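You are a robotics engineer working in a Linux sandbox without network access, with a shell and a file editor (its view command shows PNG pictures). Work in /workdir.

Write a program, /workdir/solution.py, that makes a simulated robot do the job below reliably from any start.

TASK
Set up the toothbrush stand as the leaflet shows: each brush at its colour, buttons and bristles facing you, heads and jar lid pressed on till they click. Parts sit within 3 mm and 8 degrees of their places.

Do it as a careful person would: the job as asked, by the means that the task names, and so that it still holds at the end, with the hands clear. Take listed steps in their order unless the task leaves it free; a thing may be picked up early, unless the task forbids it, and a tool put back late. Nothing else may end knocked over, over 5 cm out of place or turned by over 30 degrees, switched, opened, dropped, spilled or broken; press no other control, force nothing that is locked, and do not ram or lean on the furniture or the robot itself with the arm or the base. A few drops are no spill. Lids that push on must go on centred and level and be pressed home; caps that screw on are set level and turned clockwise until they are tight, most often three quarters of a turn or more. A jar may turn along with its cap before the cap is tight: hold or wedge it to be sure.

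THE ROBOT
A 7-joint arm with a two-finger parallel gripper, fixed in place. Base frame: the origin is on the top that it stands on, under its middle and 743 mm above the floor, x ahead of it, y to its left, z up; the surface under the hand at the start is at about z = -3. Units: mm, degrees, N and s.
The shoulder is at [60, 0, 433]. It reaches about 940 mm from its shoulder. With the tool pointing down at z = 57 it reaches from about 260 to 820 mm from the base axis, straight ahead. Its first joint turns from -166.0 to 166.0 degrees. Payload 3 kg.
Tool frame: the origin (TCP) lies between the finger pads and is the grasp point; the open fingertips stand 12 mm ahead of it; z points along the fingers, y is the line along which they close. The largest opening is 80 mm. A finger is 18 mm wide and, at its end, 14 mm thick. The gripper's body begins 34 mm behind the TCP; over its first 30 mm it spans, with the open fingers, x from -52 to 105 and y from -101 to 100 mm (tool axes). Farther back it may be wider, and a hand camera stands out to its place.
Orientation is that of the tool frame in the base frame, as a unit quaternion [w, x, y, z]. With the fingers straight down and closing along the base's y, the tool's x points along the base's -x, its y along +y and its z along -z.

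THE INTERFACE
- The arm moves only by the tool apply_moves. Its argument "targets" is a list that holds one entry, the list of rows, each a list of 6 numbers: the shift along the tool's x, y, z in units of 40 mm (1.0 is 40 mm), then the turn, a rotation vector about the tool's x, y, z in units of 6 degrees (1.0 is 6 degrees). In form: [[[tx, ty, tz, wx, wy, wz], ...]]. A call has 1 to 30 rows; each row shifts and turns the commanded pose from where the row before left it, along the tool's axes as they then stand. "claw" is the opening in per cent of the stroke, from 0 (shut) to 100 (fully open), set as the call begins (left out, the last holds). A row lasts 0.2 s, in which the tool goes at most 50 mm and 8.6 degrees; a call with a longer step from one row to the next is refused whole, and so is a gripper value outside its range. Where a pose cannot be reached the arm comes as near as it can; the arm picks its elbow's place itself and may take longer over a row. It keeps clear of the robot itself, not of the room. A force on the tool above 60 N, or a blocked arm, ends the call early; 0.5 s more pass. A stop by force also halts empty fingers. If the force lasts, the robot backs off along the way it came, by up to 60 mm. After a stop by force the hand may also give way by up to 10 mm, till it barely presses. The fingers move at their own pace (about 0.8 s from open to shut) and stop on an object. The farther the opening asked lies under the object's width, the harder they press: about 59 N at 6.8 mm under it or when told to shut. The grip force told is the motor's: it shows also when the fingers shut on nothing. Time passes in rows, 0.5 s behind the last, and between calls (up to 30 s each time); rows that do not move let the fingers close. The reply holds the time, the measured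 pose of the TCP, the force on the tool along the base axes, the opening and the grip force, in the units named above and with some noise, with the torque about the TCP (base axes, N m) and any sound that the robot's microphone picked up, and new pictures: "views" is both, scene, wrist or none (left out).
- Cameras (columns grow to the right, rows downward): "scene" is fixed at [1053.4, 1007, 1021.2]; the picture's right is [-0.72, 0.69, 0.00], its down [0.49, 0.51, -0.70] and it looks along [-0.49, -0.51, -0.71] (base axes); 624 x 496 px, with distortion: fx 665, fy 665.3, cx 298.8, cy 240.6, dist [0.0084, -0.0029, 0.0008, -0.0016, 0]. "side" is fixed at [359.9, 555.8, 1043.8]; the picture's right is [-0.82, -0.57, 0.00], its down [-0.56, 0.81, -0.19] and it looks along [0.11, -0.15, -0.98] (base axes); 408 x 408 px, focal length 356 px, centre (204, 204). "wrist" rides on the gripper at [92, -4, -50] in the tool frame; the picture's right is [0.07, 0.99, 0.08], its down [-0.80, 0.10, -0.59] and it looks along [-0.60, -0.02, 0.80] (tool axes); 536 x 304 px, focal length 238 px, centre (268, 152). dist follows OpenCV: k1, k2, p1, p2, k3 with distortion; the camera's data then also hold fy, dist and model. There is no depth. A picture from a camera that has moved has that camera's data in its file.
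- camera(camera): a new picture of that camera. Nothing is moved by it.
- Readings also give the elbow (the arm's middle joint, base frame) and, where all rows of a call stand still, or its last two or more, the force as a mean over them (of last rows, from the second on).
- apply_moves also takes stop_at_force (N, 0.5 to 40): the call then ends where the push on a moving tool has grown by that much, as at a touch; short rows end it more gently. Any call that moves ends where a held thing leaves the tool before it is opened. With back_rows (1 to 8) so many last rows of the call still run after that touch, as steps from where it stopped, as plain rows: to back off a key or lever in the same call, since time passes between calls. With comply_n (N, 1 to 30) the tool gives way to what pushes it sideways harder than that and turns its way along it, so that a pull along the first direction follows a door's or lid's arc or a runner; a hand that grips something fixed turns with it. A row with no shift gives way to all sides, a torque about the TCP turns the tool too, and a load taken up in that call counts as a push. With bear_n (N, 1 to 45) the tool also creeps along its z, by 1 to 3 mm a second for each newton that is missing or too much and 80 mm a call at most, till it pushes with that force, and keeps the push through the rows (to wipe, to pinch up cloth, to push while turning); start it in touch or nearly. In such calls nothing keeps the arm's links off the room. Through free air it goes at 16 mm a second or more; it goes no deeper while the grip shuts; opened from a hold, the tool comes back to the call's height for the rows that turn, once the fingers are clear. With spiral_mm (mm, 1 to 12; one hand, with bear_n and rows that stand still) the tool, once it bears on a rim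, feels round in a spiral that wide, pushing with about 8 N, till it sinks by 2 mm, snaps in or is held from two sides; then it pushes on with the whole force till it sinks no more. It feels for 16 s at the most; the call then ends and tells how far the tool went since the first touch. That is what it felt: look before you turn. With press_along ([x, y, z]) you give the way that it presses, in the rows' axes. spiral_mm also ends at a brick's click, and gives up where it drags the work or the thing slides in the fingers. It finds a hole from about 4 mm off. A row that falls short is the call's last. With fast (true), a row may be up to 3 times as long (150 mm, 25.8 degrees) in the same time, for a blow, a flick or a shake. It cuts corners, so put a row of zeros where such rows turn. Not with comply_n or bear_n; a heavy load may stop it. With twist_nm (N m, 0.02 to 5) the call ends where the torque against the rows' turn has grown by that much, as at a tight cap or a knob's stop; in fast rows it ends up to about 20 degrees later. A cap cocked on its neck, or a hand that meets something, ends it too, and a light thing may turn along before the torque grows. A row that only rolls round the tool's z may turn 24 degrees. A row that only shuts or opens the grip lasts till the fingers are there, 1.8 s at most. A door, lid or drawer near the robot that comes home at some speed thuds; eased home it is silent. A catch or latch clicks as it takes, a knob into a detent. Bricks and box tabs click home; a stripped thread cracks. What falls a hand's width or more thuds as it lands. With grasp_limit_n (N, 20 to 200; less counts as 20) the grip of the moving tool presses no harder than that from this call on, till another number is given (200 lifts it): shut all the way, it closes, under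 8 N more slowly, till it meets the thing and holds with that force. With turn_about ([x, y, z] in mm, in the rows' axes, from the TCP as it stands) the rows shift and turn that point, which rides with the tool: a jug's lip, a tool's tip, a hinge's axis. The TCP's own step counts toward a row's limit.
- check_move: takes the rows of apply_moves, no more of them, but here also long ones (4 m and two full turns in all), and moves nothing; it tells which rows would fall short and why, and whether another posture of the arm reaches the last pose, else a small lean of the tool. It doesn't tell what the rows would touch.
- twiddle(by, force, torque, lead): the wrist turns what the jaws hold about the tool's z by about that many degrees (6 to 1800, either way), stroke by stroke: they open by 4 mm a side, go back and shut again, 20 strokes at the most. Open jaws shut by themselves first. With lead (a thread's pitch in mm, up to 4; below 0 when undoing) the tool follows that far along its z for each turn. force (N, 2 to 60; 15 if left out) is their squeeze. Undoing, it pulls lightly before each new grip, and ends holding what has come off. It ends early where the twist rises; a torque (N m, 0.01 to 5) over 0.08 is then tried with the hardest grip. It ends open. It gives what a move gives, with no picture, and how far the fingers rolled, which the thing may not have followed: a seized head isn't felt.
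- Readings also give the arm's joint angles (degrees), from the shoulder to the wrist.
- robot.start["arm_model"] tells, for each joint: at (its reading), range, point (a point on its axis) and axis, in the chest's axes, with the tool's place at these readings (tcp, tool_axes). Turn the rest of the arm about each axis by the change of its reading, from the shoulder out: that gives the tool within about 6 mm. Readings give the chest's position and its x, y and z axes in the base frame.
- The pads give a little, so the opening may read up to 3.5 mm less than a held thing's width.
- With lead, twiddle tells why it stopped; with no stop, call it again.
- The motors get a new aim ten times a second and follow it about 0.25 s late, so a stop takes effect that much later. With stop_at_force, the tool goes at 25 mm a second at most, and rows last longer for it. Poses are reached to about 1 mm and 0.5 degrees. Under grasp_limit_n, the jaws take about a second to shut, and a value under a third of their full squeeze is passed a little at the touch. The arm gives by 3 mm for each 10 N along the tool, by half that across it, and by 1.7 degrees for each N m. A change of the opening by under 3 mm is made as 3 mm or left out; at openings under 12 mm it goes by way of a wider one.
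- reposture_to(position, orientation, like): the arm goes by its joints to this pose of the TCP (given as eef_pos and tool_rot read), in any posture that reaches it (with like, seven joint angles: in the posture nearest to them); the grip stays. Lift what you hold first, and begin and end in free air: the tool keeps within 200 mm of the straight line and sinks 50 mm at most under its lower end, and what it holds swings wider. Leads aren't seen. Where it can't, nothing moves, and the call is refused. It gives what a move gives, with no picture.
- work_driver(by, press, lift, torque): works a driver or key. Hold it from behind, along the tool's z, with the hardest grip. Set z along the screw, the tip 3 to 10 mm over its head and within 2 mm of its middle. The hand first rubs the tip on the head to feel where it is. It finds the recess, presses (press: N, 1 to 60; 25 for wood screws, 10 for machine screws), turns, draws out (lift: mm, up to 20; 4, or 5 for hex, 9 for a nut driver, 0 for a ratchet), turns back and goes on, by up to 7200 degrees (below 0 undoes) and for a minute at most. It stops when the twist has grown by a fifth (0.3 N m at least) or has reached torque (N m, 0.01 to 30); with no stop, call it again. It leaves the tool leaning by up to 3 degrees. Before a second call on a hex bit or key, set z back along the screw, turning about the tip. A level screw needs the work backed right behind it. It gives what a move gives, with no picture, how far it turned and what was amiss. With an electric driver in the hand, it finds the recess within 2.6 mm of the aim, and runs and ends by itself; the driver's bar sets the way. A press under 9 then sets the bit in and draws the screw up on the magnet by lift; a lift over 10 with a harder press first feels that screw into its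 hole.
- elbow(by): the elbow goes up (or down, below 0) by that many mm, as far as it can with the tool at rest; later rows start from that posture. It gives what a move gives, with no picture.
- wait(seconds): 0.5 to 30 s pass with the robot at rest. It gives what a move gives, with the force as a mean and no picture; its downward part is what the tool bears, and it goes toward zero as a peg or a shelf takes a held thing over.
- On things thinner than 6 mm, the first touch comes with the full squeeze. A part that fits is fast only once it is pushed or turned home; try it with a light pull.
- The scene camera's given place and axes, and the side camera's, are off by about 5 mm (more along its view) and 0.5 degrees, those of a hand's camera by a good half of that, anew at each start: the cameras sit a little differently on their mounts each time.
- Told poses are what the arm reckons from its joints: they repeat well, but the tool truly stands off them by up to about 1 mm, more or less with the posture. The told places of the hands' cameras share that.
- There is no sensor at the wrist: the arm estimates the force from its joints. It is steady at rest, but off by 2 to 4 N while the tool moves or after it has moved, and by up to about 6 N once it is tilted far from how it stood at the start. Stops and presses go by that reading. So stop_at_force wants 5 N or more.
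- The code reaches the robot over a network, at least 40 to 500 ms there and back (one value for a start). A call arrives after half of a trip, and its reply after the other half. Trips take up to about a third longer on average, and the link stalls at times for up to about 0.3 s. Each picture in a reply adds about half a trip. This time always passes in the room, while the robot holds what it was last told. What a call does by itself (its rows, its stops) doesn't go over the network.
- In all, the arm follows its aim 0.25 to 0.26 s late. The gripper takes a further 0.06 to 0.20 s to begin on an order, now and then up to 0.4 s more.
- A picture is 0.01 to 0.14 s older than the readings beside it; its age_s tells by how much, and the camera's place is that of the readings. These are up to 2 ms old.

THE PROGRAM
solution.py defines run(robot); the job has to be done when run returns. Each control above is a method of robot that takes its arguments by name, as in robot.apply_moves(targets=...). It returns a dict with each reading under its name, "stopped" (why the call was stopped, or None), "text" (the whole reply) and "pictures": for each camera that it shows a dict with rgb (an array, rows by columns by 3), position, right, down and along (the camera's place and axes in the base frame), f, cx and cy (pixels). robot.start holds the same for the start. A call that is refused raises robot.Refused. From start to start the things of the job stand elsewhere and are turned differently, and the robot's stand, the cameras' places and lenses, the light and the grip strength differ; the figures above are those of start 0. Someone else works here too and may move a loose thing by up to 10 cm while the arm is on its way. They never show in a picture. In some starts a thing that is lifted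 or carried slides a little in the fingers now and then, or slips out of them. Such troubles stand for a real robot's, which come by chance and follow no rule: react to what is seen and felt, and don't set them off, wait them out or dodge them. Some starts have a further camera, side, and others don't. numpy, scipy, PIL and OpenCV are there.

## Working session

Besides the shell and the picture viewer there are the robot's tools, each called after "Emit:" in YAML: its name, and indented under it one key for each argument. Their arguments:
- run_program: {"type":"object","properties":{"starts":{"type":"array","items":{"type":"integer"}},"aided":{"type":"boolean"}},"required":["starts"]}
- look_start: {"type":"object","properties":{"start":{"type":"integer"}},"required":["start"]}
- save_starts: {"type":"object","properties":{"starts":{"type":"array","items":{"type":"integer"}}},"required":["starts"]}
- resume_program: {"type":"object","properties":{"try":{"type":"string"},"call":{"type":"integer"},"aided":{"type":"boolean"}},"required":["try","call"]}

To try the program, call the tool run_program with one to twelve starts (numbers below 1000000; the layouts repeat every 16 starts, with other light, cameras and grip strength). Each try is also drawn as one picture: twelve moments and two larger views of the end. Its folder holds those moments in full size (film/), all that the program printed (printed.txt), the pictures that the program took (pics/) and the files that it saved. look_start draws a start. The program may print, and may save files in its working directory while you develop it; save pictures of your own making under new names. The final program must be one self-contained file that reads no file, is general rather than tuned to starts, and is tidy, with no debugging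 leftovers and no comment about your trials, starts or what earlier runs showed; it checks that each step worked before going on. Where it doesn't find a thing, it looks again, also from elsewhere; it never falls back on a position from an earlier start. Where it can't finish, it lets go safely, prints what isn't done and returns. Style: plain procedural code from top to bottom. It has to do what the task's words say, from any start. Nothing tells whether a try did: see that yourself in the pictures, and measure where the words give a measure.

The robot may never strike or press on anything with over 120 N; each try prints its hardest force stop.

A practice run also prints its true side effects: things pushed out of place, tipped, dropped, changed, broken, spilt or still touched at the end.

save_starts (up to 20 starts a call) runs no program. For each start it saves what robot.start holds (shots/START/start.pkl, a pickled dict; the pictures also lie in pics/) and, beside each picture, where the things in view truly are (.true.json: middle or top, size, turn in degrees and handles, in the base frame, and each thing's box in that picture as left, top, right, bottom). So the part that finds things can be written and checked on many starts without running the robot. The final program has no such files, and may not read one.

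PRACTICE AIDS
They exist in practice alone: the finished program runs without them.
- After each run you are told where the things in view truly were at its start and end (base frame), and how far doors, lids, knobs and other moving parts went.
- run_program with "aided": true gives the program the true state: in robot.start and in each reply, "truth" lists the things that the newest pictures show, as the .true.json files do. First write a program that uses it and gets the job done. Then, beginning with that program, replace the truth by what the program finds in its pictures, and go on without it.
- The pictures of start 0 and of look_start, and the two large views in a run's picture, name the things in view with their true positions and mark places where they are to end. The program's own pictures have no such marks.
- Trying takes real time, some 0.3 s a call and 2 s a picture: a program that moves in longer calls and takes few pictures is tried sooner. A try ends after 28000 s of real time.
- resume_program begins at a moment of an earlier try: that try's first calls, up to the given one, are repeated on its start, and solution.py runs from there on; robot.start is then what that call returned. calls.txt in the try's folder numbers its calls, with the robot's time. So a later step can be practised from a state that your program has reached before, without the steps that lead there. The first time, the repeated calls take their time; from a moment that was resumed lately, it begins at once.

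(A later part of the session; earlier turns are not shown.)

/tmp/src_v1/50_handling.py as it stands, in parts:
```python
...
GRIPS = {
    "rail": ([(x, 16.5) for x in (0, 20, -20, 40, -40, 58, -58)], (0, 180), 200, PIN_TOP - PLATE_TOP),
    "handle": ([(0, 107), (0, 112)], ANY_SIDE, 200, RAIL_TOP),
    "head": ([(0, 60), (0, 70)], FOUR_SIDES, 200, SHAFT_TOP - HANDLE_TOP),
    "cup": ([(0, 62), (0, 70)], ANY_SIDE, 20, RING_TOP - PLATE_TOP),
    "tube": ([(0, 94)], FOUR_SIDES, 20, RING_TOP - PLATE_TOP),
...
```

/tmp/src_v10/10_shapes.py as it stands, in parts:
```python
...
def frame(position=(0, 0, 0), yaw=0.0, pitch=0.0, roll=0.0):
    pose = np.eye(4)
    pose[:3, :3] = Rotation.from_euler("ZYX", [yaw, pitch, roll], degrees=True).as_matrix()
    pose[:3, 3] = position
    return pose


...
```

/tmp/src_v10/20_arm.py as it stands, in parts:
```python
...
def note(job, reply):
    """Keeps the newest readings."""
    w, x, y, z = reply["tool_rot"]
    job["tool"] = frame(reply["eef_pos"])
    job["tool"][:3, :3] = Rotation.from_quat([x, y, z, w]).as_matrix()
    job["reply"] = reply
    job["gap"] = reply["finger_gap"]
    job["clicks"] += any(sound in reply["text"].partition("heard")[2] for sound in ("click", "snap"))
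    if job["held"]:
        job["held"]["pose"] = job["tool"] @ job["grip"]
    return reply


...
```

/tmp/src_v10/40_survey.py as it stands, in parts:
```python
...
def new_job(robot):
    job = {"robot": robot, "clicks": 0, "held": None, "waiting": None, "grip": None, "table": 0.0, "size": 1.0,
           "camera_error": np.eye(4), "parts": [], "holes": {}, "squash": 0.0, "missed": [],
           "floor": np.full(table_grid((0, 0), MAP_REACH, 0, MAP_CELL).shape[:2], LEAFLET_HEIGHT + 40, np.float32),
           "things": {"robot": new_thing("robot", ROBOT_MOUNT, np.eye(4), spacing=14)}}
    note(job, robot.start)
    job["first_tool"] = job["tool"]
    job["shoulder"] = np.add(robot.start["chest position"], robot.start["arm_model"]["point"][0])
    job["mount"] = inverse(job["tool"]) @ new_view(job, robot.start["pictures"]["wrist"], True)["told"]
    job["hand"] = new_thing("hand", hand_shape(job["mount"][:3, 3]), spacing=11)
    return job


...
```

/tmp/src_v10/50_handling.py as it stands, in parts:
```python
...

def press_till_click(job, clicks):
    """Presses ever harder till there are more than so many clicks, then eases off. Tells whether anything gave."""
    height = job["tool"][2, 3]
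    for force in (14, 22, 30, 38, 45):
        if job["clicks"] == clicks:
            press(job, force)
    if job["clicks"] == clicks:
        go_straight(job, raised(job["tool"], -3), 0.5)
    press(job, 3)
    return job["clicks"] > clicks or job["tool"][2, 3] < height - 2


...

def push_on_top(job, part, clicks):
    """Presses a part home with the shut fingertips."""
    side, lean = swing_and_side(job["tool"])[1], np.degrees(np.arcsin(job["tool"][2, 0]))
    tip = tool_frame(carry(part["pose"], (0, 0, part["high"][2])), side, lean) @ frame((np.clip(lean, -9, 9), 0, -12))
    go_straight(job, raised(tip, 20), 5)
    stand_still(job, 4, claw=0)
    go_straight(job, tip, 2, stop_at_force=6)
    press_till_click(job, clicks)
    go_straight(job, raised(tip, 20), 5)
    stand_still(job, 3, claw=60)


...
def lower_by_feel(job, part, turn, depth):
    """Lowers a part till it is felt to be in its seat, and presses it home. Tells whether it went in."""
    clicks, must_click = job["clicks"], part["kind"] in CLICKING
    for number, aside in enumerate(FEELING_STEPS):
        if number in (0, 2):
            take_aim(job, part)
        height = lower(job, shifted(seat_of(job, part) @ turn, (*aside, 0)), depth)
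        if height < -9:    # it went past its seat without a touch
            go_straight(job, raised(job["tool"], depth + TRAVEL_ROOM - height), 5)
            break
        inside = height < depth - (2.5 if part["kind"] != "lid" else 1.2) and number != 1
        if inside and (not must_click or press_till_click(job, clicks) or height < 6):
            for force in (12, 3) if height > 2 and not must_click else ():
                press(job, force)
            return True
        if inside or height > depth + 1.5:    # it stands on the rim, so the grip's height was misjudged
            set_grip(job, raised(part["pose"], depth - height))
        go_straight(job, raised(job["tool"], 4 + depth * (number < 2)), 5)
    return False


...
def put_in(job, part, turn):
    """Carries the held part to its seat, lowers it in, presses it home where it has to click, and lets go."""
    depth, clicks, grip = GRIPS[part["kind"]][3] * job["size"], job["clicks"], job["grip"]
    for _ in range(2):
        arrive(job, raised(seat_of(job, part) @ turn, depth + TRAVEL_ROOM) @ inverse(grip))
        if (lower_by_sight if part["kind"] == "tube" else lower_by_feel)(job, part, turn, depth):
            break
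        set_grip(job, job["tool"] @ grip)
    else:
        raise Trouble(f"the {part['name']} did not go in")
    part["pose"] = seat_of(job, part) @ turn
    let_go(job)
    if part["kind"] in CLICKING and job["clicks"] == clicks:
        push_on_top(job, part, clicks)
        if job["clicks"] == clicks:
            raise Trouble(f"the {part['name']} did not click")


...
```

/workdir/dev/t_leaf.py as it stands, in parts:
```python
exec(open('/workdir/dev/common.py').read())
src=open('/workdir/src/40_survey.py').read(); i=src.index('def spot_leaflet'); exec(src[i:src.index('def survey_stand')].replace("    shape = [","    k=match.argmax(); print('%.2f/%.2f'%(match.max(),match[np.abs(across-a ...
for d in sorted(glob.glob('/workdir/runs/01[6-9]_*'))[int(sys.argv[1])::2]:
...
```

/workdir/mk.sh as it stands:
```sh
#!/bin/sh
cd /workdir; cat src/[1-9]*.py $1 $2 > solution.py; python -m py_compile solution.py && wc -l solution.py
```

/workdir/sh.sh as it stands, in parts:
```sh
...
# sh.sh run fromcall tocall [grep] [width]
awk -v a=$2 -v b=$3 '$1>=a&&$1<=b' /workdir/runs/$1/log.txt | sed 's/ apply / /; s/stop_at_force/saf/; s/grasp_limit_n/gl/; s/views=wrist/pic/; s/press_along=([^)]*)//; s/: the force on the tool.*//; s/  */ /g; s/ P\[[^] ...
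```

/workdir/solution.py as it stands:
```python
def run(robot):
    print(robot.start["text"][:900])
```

```bash
cd /workdir && grep -h -A2 "heard: snap" runs/03*/log.txt runs/04*/log.txt | grep -v '^--' | cut -c1-150 | sed 's/press_along=([^)]*)//' | tail -75
```

```text
 217   . apply n6 bear_n=14  p[453.3 312.8 187.9] F[-2.4 -0.3 12.8] gap13.0 g64  heard: snap
 218   . apply n6 bear_n=3  p[451.9 312.1 188. ] F[-0.5  1.3  2.1] gap13.0 g64  
 219   . apply n3 claw=41.76 p[451.8 312.2 186.9] F[-0.4  1.2 -0.1] gap33.1 g0  
 238   . apply n6 bear_n=14  p[439.9 365.6 194.2] F[ 0.3  4.4 11.9] gap13.0 g64  heard: snap
 239   . apply n6 bear_n=3  p[439.8 365.4 194.4] F[0.1 3.7 2.8] gap13.0 g64  
 240   . apply n3 claw=41.50 p[439.7 365.5 193.4] F[ 1.1  2.5 -1. ] gap33.1 g0  
 362   . apply n6 bear_n=30  p[502.9 388.2  64.2] F[-6.1 -1.8 29. ] gap39.7 g64  heard: snap
 363   . apply n6 bear_n=3  p[501.6 387.4  64.6] F[1.2 2.9 1.6] gap39.7 g64  
 364   . apply n3 claw=62.98 p[501.6 386.4  62.9] F[ 0.1  2.6 -1.3] gap50.8 g0  
 175   . apply n6 bear_n=22  p[440.  294.4 182.6] F[-1.9 -1.1 22.5] gap12.5 g21  heard: snap
 176   . apply n6 bear_n=3  p[438.7 293.5 182.8] F[ 0.9 -0.2  3.3] gap12.5 g21  
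 177   . apply n3 claw=41.32 p[438.3 293.3 181.1] F[0.9 0.2 0.2] gap32.7 g0  
 194   . apply n6 bear_n=14  p[495.1 281.5 183.4] F[-0.2 -2.1 12.3] gap10.3 g20  heard: snap
 195   . apply n6 bear_n=3  p[494.4 281.2 183.3] F[ 0.7 -1.2  1.8] gap10.3 g21  
 196   . apply n3 claw=36.08 p[493.8 279.9 181. ] F[ 0.1 -0.5 -1.3] gap29.3 g0  
 215   . apply n6 bear_n=14  p[386.1 306.4 198.6] F[-1.7  0.  16.9] gap12.2 g21  heard: snap
 216   . apply n6 bear_n=3  p[384.8 305.9 198.5] F[0.  0.8 4.1] gap12.2 g20  
 217   . apply n3 claw=40.68 p[385.7 305.2 197.6] F[-0.1  0.9  0.7] gap32.3 g0  
 237   . apply n6 bear_n=14  p[549.6 268.7 190.2] F[-1.9 -1.  13.9] gap10.3 g21  heard: snap
 238   . apply n6 bear_n=3  p[548.3 267.6 190.1] F[-0.6 -0.1  4.1] gap10.3 g21  
 239   . apply n3 claw=36.11 p[548.2 267.7 190.1] F[-0.3 -0.2 -0.6] gap29.3 g0  
 339     . apply n17 stop_at_force=6 p[392.4 371.2  64.1] F[-0.5 -0.5 -1.9] gap40.3 g21 stopped in row 7: the force on the tool change heard: snap
 339   /lower -> 1.69
 340   . apply n6 bear_n=3  p[392.5 371.4  63.6] F[-1.1 -0.9  1.5] gap40.3 g21  
 282   . apply n6 bear_n=22  p[369.5 201.7 195.7] F[-0.8 -2.8 20.6] gap13.4 g46  heard: snap
 283   . apply n6 bear_n=3  p[368.1 200.5 195.5] F[-0.1 -1.8  1.3] gap13.4 g46  
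 284   . apply n3 claw=42.23 p[368.1 200.5 195.5] F[-0.1 -2.   0.7] gap33.4 g0  
 306   . apply n6 bear_n=22  p[488.7 196.9 196.1] F[-1.6 -2.3 21.9] gap10.8 g45  heard: snap
 307   . apply n6 bear_n=3  p[487.2 195.8 195.9] F[ 0.5 -0.9  3.1] gap10.8 g46  
 308   . apply n3 claw=36.85 p[487.4 195.8 195.1] F[ 0.5 -2.2  0.9] gap30.0 g0  
 327   . apply n6 bear_n=14  p[548.5 196.6 195.6] F[-1.1 -2.7 14. ] gap10.8 g46  heard: snap
 328   . apply n6 bear_n=3  p[546.9 196.  195.2] F[ 1.1 -2.4  3.1] gap10.8 g46  
 329   . apply n3 claw=36.89 p[546.9 196.  195.2] F[ 0.8 -2.3  0.5] gap30.0 g0  
 163   . apply n6 bear_n=22  p[424.  233.9 197.1] F[-1.6 -2.  21.4] gap13.4 g45  heard: snap
 164   . apply n6 bear_n=3  p[422.6 232.9 197.2] F[-0.7 -1.1  2.1] gap13.4 g46  
 165   . apply n3 claw=42.29 p[422.5 233.1 196.1] F[ 0.1 -1.3  2.2] gap33.3 g0  
 183   . apply n6 bear_n=14  p[477.6 257.3 197.6] F[-1.3 -1.7 12.2] gap10.9 g45  heard: snap
 184   . apply n6 bear_n=3  p[476.6 256.4 197.2] F[-0.8 -0.6  2.6] gap10.9 g45  
 185   . apply n3 claw=36.71 p[476.7 256.2 196.4] F[ 0.5 -1.   1.2] gap28.9 g0  
 204   . apply n6 bear_n=14  p[367.8 206.8 197.1] F[-1.4 -1.4  8.1] gap13.4 g44  heard: snap
 205   . apply n6 bear_n=3  p[367.1 206.5 197.1] F[-0.5 -1.2  1.1] gap13.4 g45  
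 206   . apply n3 claw=42.14 p[367.1 206.5 197.1] F[-0.2 -1.   1.1] gap33.3 g0  
 227   . apply n6 bear_n=22  p[530.  286.1 197.4] F[-1.5 -1.7 22.5] gap10.9 g45  heard: snap
 228   . apply n6 bear_n=3  p[528.3 285.3 197.4] F[0.6 0.1 3.7] gap10.9 g45  
 229   . apply n3 claw=36.71 p[528.3 285.3 197. ] F[0.4 0.3 1.1] gap28.9 g0  
 350   . apply n6 bear_n=22  p[334.  265.8  70.3] F[-2.1 -0.5 21.1] gap41.8 g45  heard: snap
 351   . apply n6 bear_n=3  p[334.  265.8  70.4] F[ 0.  -0.5  1.8] gap41.8 g45  
 352   . apply n3 claw=64.23 p[334.  265.8  70.4] F[-0.3 -0.5  1.6] gap51.9 g0  
 148   . apply n6 bear_n=14  p[324.9 401.8 191.6] F[-2.2 -1.1 13. ] gap12.9 g37  heard: snap
 149   . apply n6 bear_n=3  p[324.2 400.9 191.4] F[-1.2  0.5  3.6] gap12.9 g37  
 150   . apply n3 claw=41.42 p[324.  400.7 190.6] F[-0.6  0.1  0.2] gap32.9 g0  
 171   . apply n6 bear_n=14  p[436.2 435.2 200.1] F[-1.5 -0.9 13.6] gap12.2 g37  heard: snap
 172   . apply n6 bear_n=3  p[434.6 433.9 200.1] F[0.6 0.1 2.7] gap12.2 g37  
 173   . apply n3 claw=41.12 p[435.2 434.3 197.9] F[-1.   0.6  1.3] gap33.2 g0  
 191   . apply n6 bear_n=14  p[380.7 418.2 185.4] F[-1.1 -1.3 14.2] gap12.9 g37  heard: snap
 192   . apply n6 bear_n=3  p[379.8 417.3 185.5] F[-0.4 -0.2  2.7] gap12.9 g37  
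 193   . apply n3 claw=41.60 p[379.9 417.5 184.4] F[-0.5  0.9 -0.3] gap32.9 g0  
 213   . apply n6 bear_n=14  p[489.5 451.6 185.3] F[-2.1 -0.2 10.7] gap12.9 g37  heard: snap
 214   . apply n6 bear_n=3  p[488.6 450.4 185.3] F[-1.5  0.6  2.4] gap12.9 g37  
 215   . apply n3 claw=41.58 p[488.7 450.5 183.3] F[-1.   0.3  0.5] gap32.9 g0  
 335   . apply n6 bear_n=22  p[301.2 460.1  62.9] F[-4.2 -3.2 22. ] gap40.2 g36  heard: snap
 336   . apply n6 bear_n=3  p[301. 460.  63.] F[-0.8 -0.2  1.3] gap40.2 g36  
 337   . apply n3 claw=62.58 p[301.3 460.1  62. ] F[-0.7  0.3  0.7] gap50.4 g0  
 167   . apply n6 bear_n=14  p[473.5 227.  185.7] F[-1.3  1.3 14.7] gap10.1 g32  heard: snap
 168   . apply n6 bear_n=3  p[471.6 226.7 185.5] F[1.  1.8 3.2] gap10.1 g32  
 169   . apply n3 claw=36.05 p[471.5 226.6 184.1] F[0.3 1.8 1.6] gap29.3 g0  
 239   . apply n6 bear_n=14  p[406.6 318.1 184.5] F[-0.5 -0.5 15. ] gap12.5 g32  heard: snap
 240   . apply n6 bear_n=3  p[405.5 316.8 184.7] F[1.1 0.8 2.7] gap12.5 g32  
 241   . apply n3 claw=41.04 p[405.3 317.1 183.7] F[1.6 1.4 0.1] gap32.6 g0  
  58   . apply n6 bear_n=14  p[479.9 205.5 186. ] F[ 0.2  0.  14.3] gap12.5 g32  heard: snap
  59   . apply n6 bear_n=3  p[478.8 205.  186.2] F[1.  1.4 3.3] gap12.5 g32  
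  60   . apply n3 claw=41.06 p[478.7 205.1 185.1] F[1.1 1.7 0.9] gap32.6 g0  
  79   . apply n6 bear_n=14  p[422.7 300.9 185.6] F[ 0.6 -0.1 14.2] gap12.5 g32  heard: snap
  80   . apply n6 bear_n=3  p[422.3 299.8 185.6] F[2.3 0.6 2.9] gap12.5 g32  
  81   . apply n3 claw=41.07 p[421.8 299.8 184.2] F[1.6 0.2 1.6] gap32.6 g0  
```

```bash
cd /workdir && grep -n "GRIPS" -B2 -A12 src/*.py | sed -n 1,30p | cut -c1-150; cat > dev/pop.py <<'E'
import numpy as np
from scipy.spatial.transform import Rotation
STEPS=(3,)
def run(robot):
    S={"r":robot.start}
    def call(tag,n,**k):
        r=robot.apply_moves(targets=[[[0]*6]*n],**k); S["r"]=r
        print(tag,r["eef_pos"],r["ft_force"],r["torque"],r["text"].partition("heard")[2])
    def press(f):
        w,x,y,z=S["r"]["tool_rot"]; R=Rotation.from_quat([x,y,z,w]).as_matrix()
        d=-R[2]*(1,1,2); call(f"p{f}",6,bear_n=f,press_along=(d/np.linalg.norm(d)).tolist())
    for steps in ((20,10,3),(20,10,3),(3,),(3,),(14,3),(14,3)):
        for f in steps: press(f)
        for f in (22,38): press(f)
E
cp dev/pop.py solution.py
```

```text
src/45_plan.py-5-# For each kind: the points (x, z) to grip it at, best first, the camera's sides, the hardest squeeze,
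src/45_plan.py-6-# and how deep it goes into its seat.
src/45_plan.py:7:GRIPS = {
src/45_plan.py-8-    "rail": ([(x, 16.5) for x in (0, 12, -12, 26, -26, 42, -42, 58, -58, 75, -75)], (0, 180), 200, PIN_TOP - PLATE_TOP),
src/45_plan.py-9-    "handle": ([(0, 107), (0, 112)], ANY_SIDE, 200, RAIL_TOP),
src/45_plan.py-10-    "head": ([(0, 57), (0, 64), (0, 72)], FOUR_SIDES, 200, SHAFT_TOP - HANDLE_TOP),
src/45_plan.py-11-    "cup": ([(0, 58), (0, 65), (0, 72)], ANY_SIDE, 20, RING_TOP - PLATE_TOP),
src/45_plan.py-12-    "tube": ([(0, 94)], FOUR_SIDES, 20, RING_TOP - PLATE_TOP),
src/45_plan.py-13-    "timer": ([(0, 58), (0, 69)], ANY_SIDE, 25, RING_TOP - PLATE_TOP),
src/45_plan.py-14-    "jar": ([(0, 28), (0, 34), (0, 40)], ANY_SIDE, 30, RING_TOP - PLATE_TOP),
src/45_plan.py-15-    "lid": ([(0, 19.5)], ANY_SIDE, 200, LID_PLUG),
src/45_plan.py-16-}
src/45_plan.py-17-# For each kind when it has fallen: the levels to grip it at, each with how far short of its axis the tool stays.
src/45_plan.py:18:FALLEN_GRIPS = {
src/45_plan.py-19-    "rail": [(7.5, 15)],
src/45_plan.py-20-    "handle": list(product((70, 88, 52, 104, 32, 12), (3, 8))),
src/45_plan.py-21-    "head": list(product((60, 66), (9, 11, 13))) + [(52, 9), (14, 8.5), (25, 9)],
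src/45_plan.py-22-    "cup": list(product((48, 60), (3, 8))),
src/45_plan.py-23-    "tube": [(55, 7), (55, 10), (42, 6), (68, 9.5)],
src/45_plan.py-24-    "timer": list(product((60, 45), (3, 8))),
src/45_plan.py-25-    "jar": list(product((28, 20), (3, 8))),
src/45_plan.py-26-    "lid": [(9.5, 3), (9.5, 8)],
src/45_plan.py-27-}
src/45_plan.py-28-LEAFLET_STEPS = (("rail",), ("handle",), ("head",), ("cup", "tube"), ("timer", "jar"), ("lid",))
src/45_plan.py-29-NO_MOVE = (0.0, None, None)
src/45_plan.py-30-
--
src/45_plan.py-54-    """Groups of holds for a part as it stands or lies, each with its worth from 0 to 1."""
src/45_plan.py-55-    if standing(part):
src/45_plan.py:56:        points, sides = GRIPS[part["kind"]][:2]
```

Emit:
resume_program:
  try: "046_start139"
  call: 346

```text
start 139: the program ran to its end; ended at 897 s after 24 calls; force stops 0; side effects: brushes jar is still touched; brushes lid is still touched; picture: runs/050_start139/film.png
truly, at the start (base frame, mm): toothbrush stand middle [483.0, 176.0, 15.0], turned 146.0 degrees; white brush rail middle [371.0, 398.0, 14.0], turned 61.0 degrees; red toothbrush handle middle [805.0, 1.0, 73.0], turned 46.0 degrees; red toothbrush head middle [776.0, 107.0, 41.0], turned 134.0 degrees; yellow toothbrush handle middle [759.0, 31.0, 73.0], turned -57.0 degrees; yellow toothbrush head middle [729.0, 120.0, 41.0], turned 158.0 degrees; green toothbrush handle middle [714.0, 60.0, 73.0], turned 135.0 degrees; green toothbrush head middle [827.0, 49.0, 41.0], turned 133.0 degrees; blue toothbrush handle middle [669.0, 90.0, 73.0], turned 61.0 degrees; blue toothbrush head middle [701.0, 133.0, 41.0], turned 123.0 degrees; teal rinsing cup middle [206.0, 408.0, 41.0], turned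 -158.0 degrees; pink toothpaste tube middle [277.0, 376.0, 59.0], turned 169.0 degrees; orange sand timer middle [253.0, 504.0, 40.0], turned 138.0 degrees; white floss pick jar middle [289.0, 437.0, 26.0], turned 48.0 degrees; bamboo jar lid middle [316.0, 533.0, 14.0], turned -68.0 degrees; brush stand leaflet middle [366.0, 1.0, 129.0], turned 149.0 degrees
truly, at the end (base frame, mm): toothbrush stand middle [485.0, 177.0, 15.0], turned 146.0 degrees; white brush rail middle [465.0, 149.0, 21.0], turned 146.0 degrees; red toothbrush handle middle [534.0, 100.0, 80.0], turned 144.0 degrees; red toothbrush head middle [535.0, 102.0, 166.0], turned 146.0 degrees; yellow toothbrush handle middle [487.0, 130.0, 80.0], turned 147.0 degrees; yellow toothbrush head middle [488.0, 132.0, 166.0], turned 145.0 degrees; blue toothbrush head middle [396.0, 196.0, 165.0], turned 146.0 degrees; teal rinsing cup middle [575.0, 153.0, 48.0], turned 48.0 degrees; pink toothpaste tube middle [521.0, 190.0, 66.0], turned 143.0 degrees; orange sand timer middle [477.0, 219.0, 47.0], turned 179.0 degrees; white floss pick jar middle [428.0, 252.0, 33.0], turned 122.0 degrees; bamboo jar lid middle [428.0, 252.0, 54.0], turned -92.0 degrees; rinsing things board middle [299.0, 427.0, 1.0], turned 148.0 degrees; brush stand leaflet middle [366.0, 1.0, 129.0], turned 149.0 degrees; toothbrush board middle [753.0, 69.0, 7.0], turned 147.0 degrees
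p20 [428.9, 253.2, 66.5] [-3.3, -2.3, 21.1] [0.3, 0.03, 0.08] 
p10 [428.4, 253.3, 66.7] [0.9, -1.1, 9.5] [0.14, -0.08, 0.0] 
p3 [427.8, 252.5, 67.3] [-0.1, 0.5, 2.0] [-0.03, -0.18, -0.2] : pop
p22 [428.5, 253.2, 66.9] [-3.4, -1.4, 23.7] [0.12, -0.16, 0.06] 
p38 [428.7, 253.4, 62.5] [-3.9, -1.3, 31.4] [0.15, -0.26, 0.06] : snap
p20 [428.7, 253.3, 62.5] [-1.4, -0.4, 20.9] [0.16, -0.33, 0.01] 
p10 [428.7, 252.7, 62.8] [-0.1, 1.5, 9.0] [0.19, -0.38, 0.16] 
p3 [427.7, 252.0, 62.8] [-0.4, 0.9, 2.5] [0.36, -0.25, 0.07] 
p22 [427.9, 252.2, 62.7] [-4.6, -3.3, 22.8] [0.27, -0.1, 0.08] 
p38 [428.2, 252.4, 62.4] [-6.1, -2.2, 38.4] [0.26, -0.06, 0.04] 
p3 [427.4, 251.8, 62.4] [0.7, 1.2, 2.5] [0.29, -0.34, -0.05] 
p22 [427.6, 251.8, 62.4] [-3.9, -2.5, 22.1] [0.19, -0.15, -0.1] 
p38 [428.0, 252.1, 60.4] [-6.1, -3.8, 36.0] [0.13, 0.01, -0.23] 
p3 [427.3, 251.7, 60.6] [0.9, 0.7, -0.3] [0.25, -0.29, -0.03] 
p22 [427.9, 251.8, 60.6] [-2.7, -1.1, 23.9] [0.16, -0.01, -0.1] 
p38 [428.6, 252.3, 60.4] [-8.1, -4.0, 38.5] [0.12, -0.08, 0.06] 
p14 [428.8, 252.5, 60.4] [-2.3, -0.3, 15.9] [0.38, 0.04, -0.08] 
p3 [428.2, 251.8, 60.4] [-0.1, -0.5, 5.4] [0.38, -0.38, 0.01] 
p22 [428.5, 252.1, 60.4] [-3.9, -1.0, 23.1] [0.18, -0.38, -0.04] 
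p38 [428.9, 252.3, 60.3] [-6.7, -4.6, 41.3] [0.15, -0.03, 0.11] 
p14 [428.7, 252.3, 60.3] [0.4, 0.4, 15.6] [0.09, -0.08, 0.02] 
p3 [427.7, 251.7, 60.5] [1.4, -0.5, 2.0] [0.21, -0.26, 0.1] 
p22 [428.1, 252.0, 60.4] [-4.8, -2.2, 23.9] [0.15, -0.27, 0.19] 
p38 [428.3, 252.1, 60.3] [-6.6, -3.6, 39.6] [0.2, -0.1, 0.11]
```

```bash
cd /workdir && python - <<'E'
import re
def sub(f,a,b,n=1):
    s=open(f).read(); assert s.count(a)>=1,(f,a); open(f,'w').write(s.replace(a,b))
sub('src/20_arm.py','''    job["clicks"] += any(sound in reply["text"].partition("heard")[2] for sound in ("click", "snap"))
''','''    sounds = reply["text"].partition("heard")[2]
    went_on, came_off = max(sounds.rfind("click"), sounds.rfind("snap")), sounds.rfind("pop")
    if went_on != came_off:
        job["clicked"] = went_on > came_off
''')
sub('src/20_arm.py','"""Keeps the newest readings."""','"""Keeps the newest readings, and whether a push fit was last heard to click on or to pop off."""')
sub('src/40_survey.py','"clicks": 0','"clicked": False')
f='src/50_handling.py'
sub(f,'''def press_till_click(job, clicks):
    """Presses ever harder till there are more than so many clicks, then eases off. Tells whether anything gave."""''','''def press_till_click(job):
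    """Presses ever harder till there is a click, then eases off. Tells whether anything gave."""''')
sub(f,'if job["clicks"] == clicks:','if not job["clicked"]:')
sub(f,'job["clicks"] > clicks or','job["clicked"] or')
sub(f,'push_on_top(job, part, clicks)','push_on_top(job, part)')
sub(f,'press_till_click(job, clicks)','press_till_click(job)')
sub(f,'clicks, must_click = job["clicks"], part["kind"] in CLICKING','must_click, job["clicked"] = part["kind"] in CLICKING, False')
sub(f,'depth, clicks, grip = GRIPS[part["kind"]][3] * job["size"], job["clicks"], job["grip"]','depth, grip = GRIPS[part["kind"]][3] * job["size"], job["grip"]')
sub(f,'in CLICKING and job["clicks"] == clicks:','in CLICKING and not job["clicked"]:')
E
grep -n "click" src/*.py | cut -c1-170; grep -n '"placed"' src/40_survey.py | cut -c1-170; sed -n 1,14p src/40_survey.py; grep -n "def take_stock" -A48 src/40_survey.py
```

```text
src/20_arm.py:118:    """Keeps the newest readings, and whether a push fit was last heard to click on or to pop off."""
src/20_arm.py:125:    went_on, came_off = max(sounds.rfind("click"), sounds.rfind("snap")), sounds.rfind("pop")
src/20_arm.py:127:        job["clicked"] = went_on > came_off
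src/40_survey.py:6:    job = {"robot": robot, "clicked": False, "held": None, "waiting": None, "grip": None, "table": 0.0, "size": 1.0,
src/40_survey.py:296:            if part["kind"] in CLICKING:    # what has clicked on is not pulled off again
src/50_handling.py:205:def press_till_click(job):
src/50_handling.py:206:    """Presses ever harder till there is a click, then eases off. Tells whether anything gave."""
src/50_handling.py:209:        if not job["clicked"]:
src/50_handling.py:211:    if not job["clicked"]:
src/50_handling.py:214:    return job["clicked"] or job["tool"][2, 3] < height - 2
src/50_handling.py:231:    press_till_click(job)
src/50_handling.py:254:    must_click, job["clicked"] = part["kind"] in CLICKING, False
src/50_handling.py:263:        if inside and (not must_click or press_till_click(job) or height < 6):
src/50_handling.py:264:            for force in (12, 3) if height > 2 and not must_click else ():
src/50_handling.py:285:    """Carries the held part to its seat, lowers it in, presses it home where it has to click, and lets go."""
src/50_handling.py:296:    if part["kind"] in CLICKING and not job["clicked"]:
src/50_handling.py:298:        if not job["clicked"]:
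src/50_handling.py:299:            raise Trouble(f"the {part['name']} did not click")
224:    return job["things"][part["base"]].get("placed", True)
248:    poses = ways_round(part, part["pose"], False) if len(views) > 2 and not part["placed"] else [part["pose"]]
255:    for thing in [part for part in job["parts"] if part["placed"]] + [stand]:
274:            if found[0] > SURE and not part["placed"]:
276:            elif not (found[0] > STILL_THERE and part["placed"] and at_seat(job, part, found[1])):
278:                part["pose"] = part["pose"] if part["placed"] else None
287:        if trust > SURE and not at_seat(job, part, pose) if part["placed"] else trust > FOUND:
294:        if part["placed"] and not (has_base(job, part) and at_seat(job, part, part["pose"])):
295:            part["placed"] = False


# ---------------------------------------------------------------- the survey

def new_job(robot):
    job = {"robot": robot, "clicked": False, "held": None, "waiting": None, "grip": None, "table": 0.0, "size": 1.0,
           "camera_error": np.eye(4), "parts": [], "holes": {}, "squash": 0.0, "missed": [],
           "floor": np.full(table_grid((0, 0), MAP_REACH, 0, MAP_CELL).shape[:2], LEAFLET_HEIGHT + 40, np.float32),
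           "things": {"robot": new_thing("robot", ROBOT_MOUNT, np.eye(4), spacing=14)}}
    note(job, robot.start)
    job["first_tool"] = job["tool"]
    job["shoulder"] = np.add(robot.start["chest position"], robot.start["arm_model"]["point"][0])
    job["mount"] = inverse(job["tool"]) @ new_view(job, robot.start["pictures"]["wrist"], True)["told"]
    job["hand"] = new_thing("hand", hand_shape(job["mount"][:3, 3]), spacing=11)
259:def take_stock(job, place):
260-    """Looks at a place from three sides, and notes how the things there stand or lie now."""
261-    views = [look_at(job, place, outward_at(job, place) + side, slant, 320)
262-             for side, slant in ((300, 32), (190, 15), (70, 32))]
263-    stand = job["things"]["stand"]
264-    if np.linalg.norm(stand["pose"][:3, 3] - place) < 150:
265-        starts = stand["pose"], match_from_above(views, stand["shape"], place, 200, job["table"])[0]
266-        move_stand(job, most_trusted(best_fit(job, stand, pose, views, (3, 3, 0, 0, 0, 2))[::-1] for pose in starts)[1])
267-    doubtful = []
268-    for part in sorted(job["parts"], key=lambda part: -np.prod(part["high"] - part["low"])):
269-        if part["pose"] is None:
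270-            doubtful.append((part, (0.0, None)))
271-        elif sum(in_plain_sight(job, part, view) for view in views) > 1 \
272-                and np.linalg.norm(middle_of(part) - place) < 260:
273-            part["last_place"], found = middle_of(part), measure_again(job, part, views)
274-            if found[0] > SURE and not part["placed"]:
275-                part["pose"] = found[1]
276-            elif not (found[0] > STILL_THERE and part["placed"] and at_seat(job, part, found[1])):
277-                doubtful.append((part, found))
278-                part["pose"] = part["pose"] if part["placed"] else None
279-    for part, found in doubtful:
280-        trust, pose = most_trusted([found, search(job, part, views, place, 280)])
281-        if has_base(job, part):
282-            seats = [raised(seat, height) for seat in ways_round(part, seat_of(job, part), False)
283-                     for height in (0, 6, 12)]
284-            trust, pose = most_trusted([(trust, pose), measure(job, part, views, seats, None, (3, 3, 3, 3, 3, 6))])
285-        if trust < SURE or part["kind"] in ("cup", "jar", "lid", "rail"):
286-            trust, pose = most_trusted([(trust + 0.04, pose), search(job, part, views, place, 280, True)])
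287-        if trust > SURE and not at_seat(job, part, pose) if part["placed"] else trust > FOUND:
288-            part["pose"] = pose
289-            if part["kind"] == "timer":    # it is the same either way up
290-                part["pose"] = max(ways_round(part, pose, True), key=lambda way: way[2, 2])
291-            if part["kind"] == "handle":
292-                guess_button(job, part, views)
293-    for part in job["parts"]:
294-        if part["placed"] and not (has_base(job, part) and at_seat(job, part, part["pose"])):
295-            part["placed"] = False
296-            if part["kind"] in CLICKING:    # what has clicked on is not pulled off again
297-                part["tries"] = MOST_TRIES
298-
299-
300-def find_again(job, part):
301-    """Looks for a lost part: first round its last place, then wherever its colour shows on the table."""
302-    take_stock(job, part["last_place"])
303-    if part["pose"] is None:
304-        stand = job["things"]["stand"]["pose"]
305-        across = frame(stand[:3, 3], yaw_of(job["things"]["leaflet"]["pose"]))
306-        places = [carry(across, (x, 0, 0)) for x in (-330, 0, 330)]
307-        views = [look_at(job, place, outward_at(job, place) + side, 10, 480) for place in places for side in (100, 280)]
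```

```bash
cd /workdir && python - <<'E'
def sub(f,a,b):
    s=open(f).read(); assert s.count(a)==1,(f,a); open(f,'w').write(s.replace(a,b))
f='src/50_handling.py'
sub(f,'must_click, job["clicked"] = part["kind"] in CLICKING, False','must_click = part["kind"] in CLICKING')
sub(f,'''    depth, grip = GRIPS[part["kind"]][3] * job["size"], job["grip"]
''','''    depth, grip = GRIPS[part["kind"]][3] * job["size"], job["grip"]
    job["clicked"] = False
''')
sub(f,'inside = height < depth - (2.5 if part["kind"] != "lid" else 1.2) and number != 1','inside = job["clicked"] or height < depth - (2.5 if part["kind"] != "lid" else 1.2) and number != 1')
E
sed -n 203,303p src/50_handling.py
cat > dev/t_pop.py <<'E'


def run(robot):
    class Loud:
        start, Refused = robot.start, robot.Refused
        def apply_moves(self, **k):
            r = robot.apply_moves(**k)
            print({a: b for a, b in k.items() if a in ("bear_n", "claw", "stop_at_force")}, r["eef_pos"], r["ft_force"], r["text"].partition("heard")[2])
            return r
    job = {"robot": Loud(), "clicked": False, "held": None}
    note(job, robot.start)
    part = {"pose": frame((427, 253, 44)), "high": np.array([20, 20, 25.0])}
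    push_on_top(job, part)
    print("clicked", job["clicked"])
E
./mk.sh dev/t_pop.py
```

```text
def press_till_click(job):
    """Presses ever harder till there is a click, then eases off. Tells whether anything gave."""
    height = job["tool"][2, 3]
    for force in (14, 22, 30, 38, 45):
        if not job["clicked"]:
            press(job, force)
    if not job["clicked"]:
        go_straight(job, raised(job["tool"], -3), 0.5)
    press(job, 3)
    return job["clicked"] or job["tool"][2, 3] < height - 2


def let_go(job):
    """Opens the fingers and draws them up over the part."""
    part, job["held"] = job["held"], None
    stand_still(job, 3, claw=max(opening_for(job, part, inverse(job["grip"])), min(job["gap"] + 8, 80)) / 0.8)
    go_straight(job, drawn_back(part, job["tool"], 30), 12)


def push_on_top(job, part):
    """Presses a part home with the shut fingertips."""
    side, lean = swing_and_side(job["tool"])[1], np.degrees(np.arcsin(job["tool"][2, 0]))
    tip = tool_frame(carry(part["pose"], (0, 0, part["high"][2])), side, lean) @ frame((np.clip(lean, -9, 9), 0, -12))
    go_straight(job, raised(tip, 20), 5)
    stand_still(job, 4, claw=0)
    go_straight(job, tip, 2, stop_at_force=6)
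    press_till_click(job)
    go_straight(job, raised(tip, 20), 5)
    stand_still(job, 3, claw=60)


def put_down(job, goal):
    """Carries the held part to a pose on the table or a board and sets it down by feel."""
    arrive(job, raised(goal, 36) @ inverse(job["grip"]))
    measure_grip(job, snap(job))
    lower(job, goal, 11)
    let_go(job)


def take_aim(job, part):
    """Measures the held part and what it goes on in one picture. Gives the support of the part's outline."""
    view = snap(job)
    support = measure_grip(job, view)
    measure_base(job, job["things"][part["base"]], view)
    return support


def lower_by_feel(job, part, turn, depth):
    """Lowers a part till it is felt to be in its seat, and presses it home. Tells whether it went in."""
    must_click = part["kind"] in CLICKING
    for number, aside in enumerate(FEELING_STEPS):
        if number in (0, 2):
            take_aim(job, part)
        height = lower(job, shifted(seat_of(job, part) @ turn, (*aside, 0)), depth)
        if height < -9:    # it went past its seat without a touch
            go_straight(job, raised(job["tool"], depth + TRAVEL_ROOM - height), 5)
            break
        inside = job["clicked"] or height < depth - (2.5 if part["kind"] != "lid" else 1.2) and number != 1
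        if inside and (not must_click or press_till_click(job) or height < 6):
            for force in (12, 3) if height > 2 and not must_click else ():
                press(job, force)
            return True
        if inside or height > depth + 1.5:    # it stands on the rim, so the grip's height was misjudged
            set_grip(job, raised(part["pose"], depth - height))
        go_straight(job, raised(job["tool"], 4 + depth * (number < 2)), 5)
    return False


def lower_by_sight(job, part, turn, depth):
    """Lowers a part that is held too lightly for a touch to be felt. Tells whether a picture shows it in its seat."""
    for _ in range(3):
        support = take_aim(job, part)
        lower(job, seat_of(job, part) @ turn, depth)
        if measure_grip(job, snap(job)) > 0.6 * support and at_seat(job, part, part["pose"]):
            return True
        go_straight(job, raised(job["tool"], depth + TRAVEL_ROOM), 5)
    return False


def put_in(job, part, turn):
    """Carries the held part to its seat, lowers it in, presses it home where it has to click, and lets go."""
    depth, grip = GRIPS[part["kind"]][3] * job["size"], job["grip"]
    job["clicked"] = False
    for _ in range(2):
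        arrive(job, raised(seat_of(job, part) @ turn, depth + TRAVEL_ROOM) @ inverse(grip))
        if (lower_by_sight if part["kind"] == "tube" else lower_by_feel)(job, part, turn, depth):
            break
        set_grip(job, job["tool"] @ grip)
    else:
        raise Trouble(f"the {part['name']} did not go in")
    part["pose"] = seat_of(job, part) @ turn
    let_go(job)
    if part["kind"] in CLICKING and not job["clicked"]:
        push_on_top(job, part)
        if not job["clicked"]:
            raise Trouble(f"the {part['name']} did not click")


def check_fit(job, part):
2112 solution.py
```

Emit:
resume_program:
  try: "046_start139"
  call: 349

```text
start 139: the program ran to its end; ended at 870 s after 8 calls; force stops 0; side effects: the hand isn't clear of brushes timer; picture: runs/051_start139/film.png
truly, at the start (base frame, mm): toothbrush stand middle [483.0, 176.0, 15.0], turned 146.0 degrees; white brush rail middle [371.0, 398.0, 14.0], turned 61.0 degrees; red toothbrush handle middle [805.0, 1.0, 73.0], turned 46.0 degrees; red toothbrush head middle [776.0, 107.0, 41.0], turned 134.0 degrees; yellow toothbrush handle middle [759.0, 31.0, 73.0], turned -57.0 degrees; yellow toothbrush head middle [729.0, 120.0, 41.0], turned 158.0 degrees; green toothbrush handle middle [714.0, 60.0, 73.0], turned 135.0 degrees; green toothbrush head middle [827.0, 49.0, 41.0], turned 133.0 degrees; blue toothbrush handle middle [669.0, 90.0, 73.0], turned 61.0 degrees; blue toothbrush head middle [701.0, 133.0, 41.0], turned 123.0 degrees; teal rinsing cup middle [206.0, 408.0, 41.0], turned -158.0 degrees; pink toothpaste tube middle [277.0, 376.0, 59.0], turned 169.0 degrees; orange sand timer middle [253.0, 504.0, 40.0], turned 138.0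 degrees; white floss pick jar middle [289.0, 437.0, 26.0], turned 48.0 degrees; bamboo jar lid middle [316.0, 533.0, 14.0], turned -68.0 degrees; brush stand leaflet middle [366.0, 1.0, 129.0], turned 149.0 degrees
truly, at the end (base frame, mm): toothbrush stand middle [484.0, 178.0, 15.0], turned 146.0 degrees; white brush rail middle [465.0, 150.0, 21.0], turned 146.0 degrees; red toothbrush handle middle [533.0, 100.0, 80.0], turned 144.0 degrees; red toothbrush head middle [535.0, 102.0, 166.0], turned 146.0 degrees; yellow toothbrush handle middle [487.0, 131.0, 80.0], turned 147.0 degrees; yellow toothbrush head middle [488.0, 133.0, 166.0], turned 145.0 degrees; green toothbrush handle middle [441.0, 163.0, 80.0], turned 146.0 degrees; blue toothbrush handle middle [394.0, 195.0, 80.0], turned 145.0 degrees; teal rinsing cup middle [574.0, 153.0, 48.0], turned 48.0 degrees; pink toothpaste tube middle [521.0, 190.0, 66.0], turned 143.0 degrees; orange sand timer middle [477.0, 219.0, 47.0], turned 179.0 degrees; white floss pick jar middle [429.0, 252.0, 33.0], turned 122.0 degrees; bamboo jar lid middle [429.0, 252.0, 54.0], turned -91.0 degrees; rinsing things board middle [299.0, 427.0, 1.0], turned 148.0 degrees; brush stand leaflet middle [366.0, 1.0, 129.0], turned 149.0 degrees; toothbrush board middle [753.0, 69.0, 7.0], turned 147.0 degrees
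{} [425.3, 247.9, 103.4] [-1.0, -0.7, -1.6] 
{'claw': 0} [425.4, 248.0, 103.3] [-1.0, -0.7, -1.6] 
{'stop_at_force': 6} [425.7, 249.0, 83.4] [-0.3, -0.6, -1.5] 
{'bear_n': 14} [426.8, 249.4, 77.2] [-2.6, -0.8, 12.7] 
{'bear_n': 22} [427.1, 249.3, 76.2] [-5.6, -2.1, 21.3] : snap
{'bear_n': 3} [426.7, 248.7, 76.5] [-1.4, -0.1, 3.2] 
{} [425.0, 248.4, 101.9] [-0.6, -0.2, -1.3] 
{'claw': 60} [425.0, 248.4, 101.8] [-0.7, -0.3, -1.2] 
clicked True
```

```bash
cd /workdir && ./mk.sh && python dev/lint.py; cp solution.py /tmp/final_052.py; rm -rf /tmp/src_v11; cp -r src /tmp/src_v11; awk 'length>120' solution.py | wc -l; grep -n '"clicks"' solution.py; tail -5 solution.py
```

```text
2098 solution.py
unused ['run']
work UNDEFINED {'trouble'}
run UNDEFINED {'trouble'}
0 long
0
        job["held"] = None
        with suppress(robot.Refused):
            back_off(job)
    left = [part["name"] for part in job["parts"] or new_parts(job) if not part["placed"]]
    print("Not fitted: " + ", ".join(left) if left else "The stand is set up.")
```

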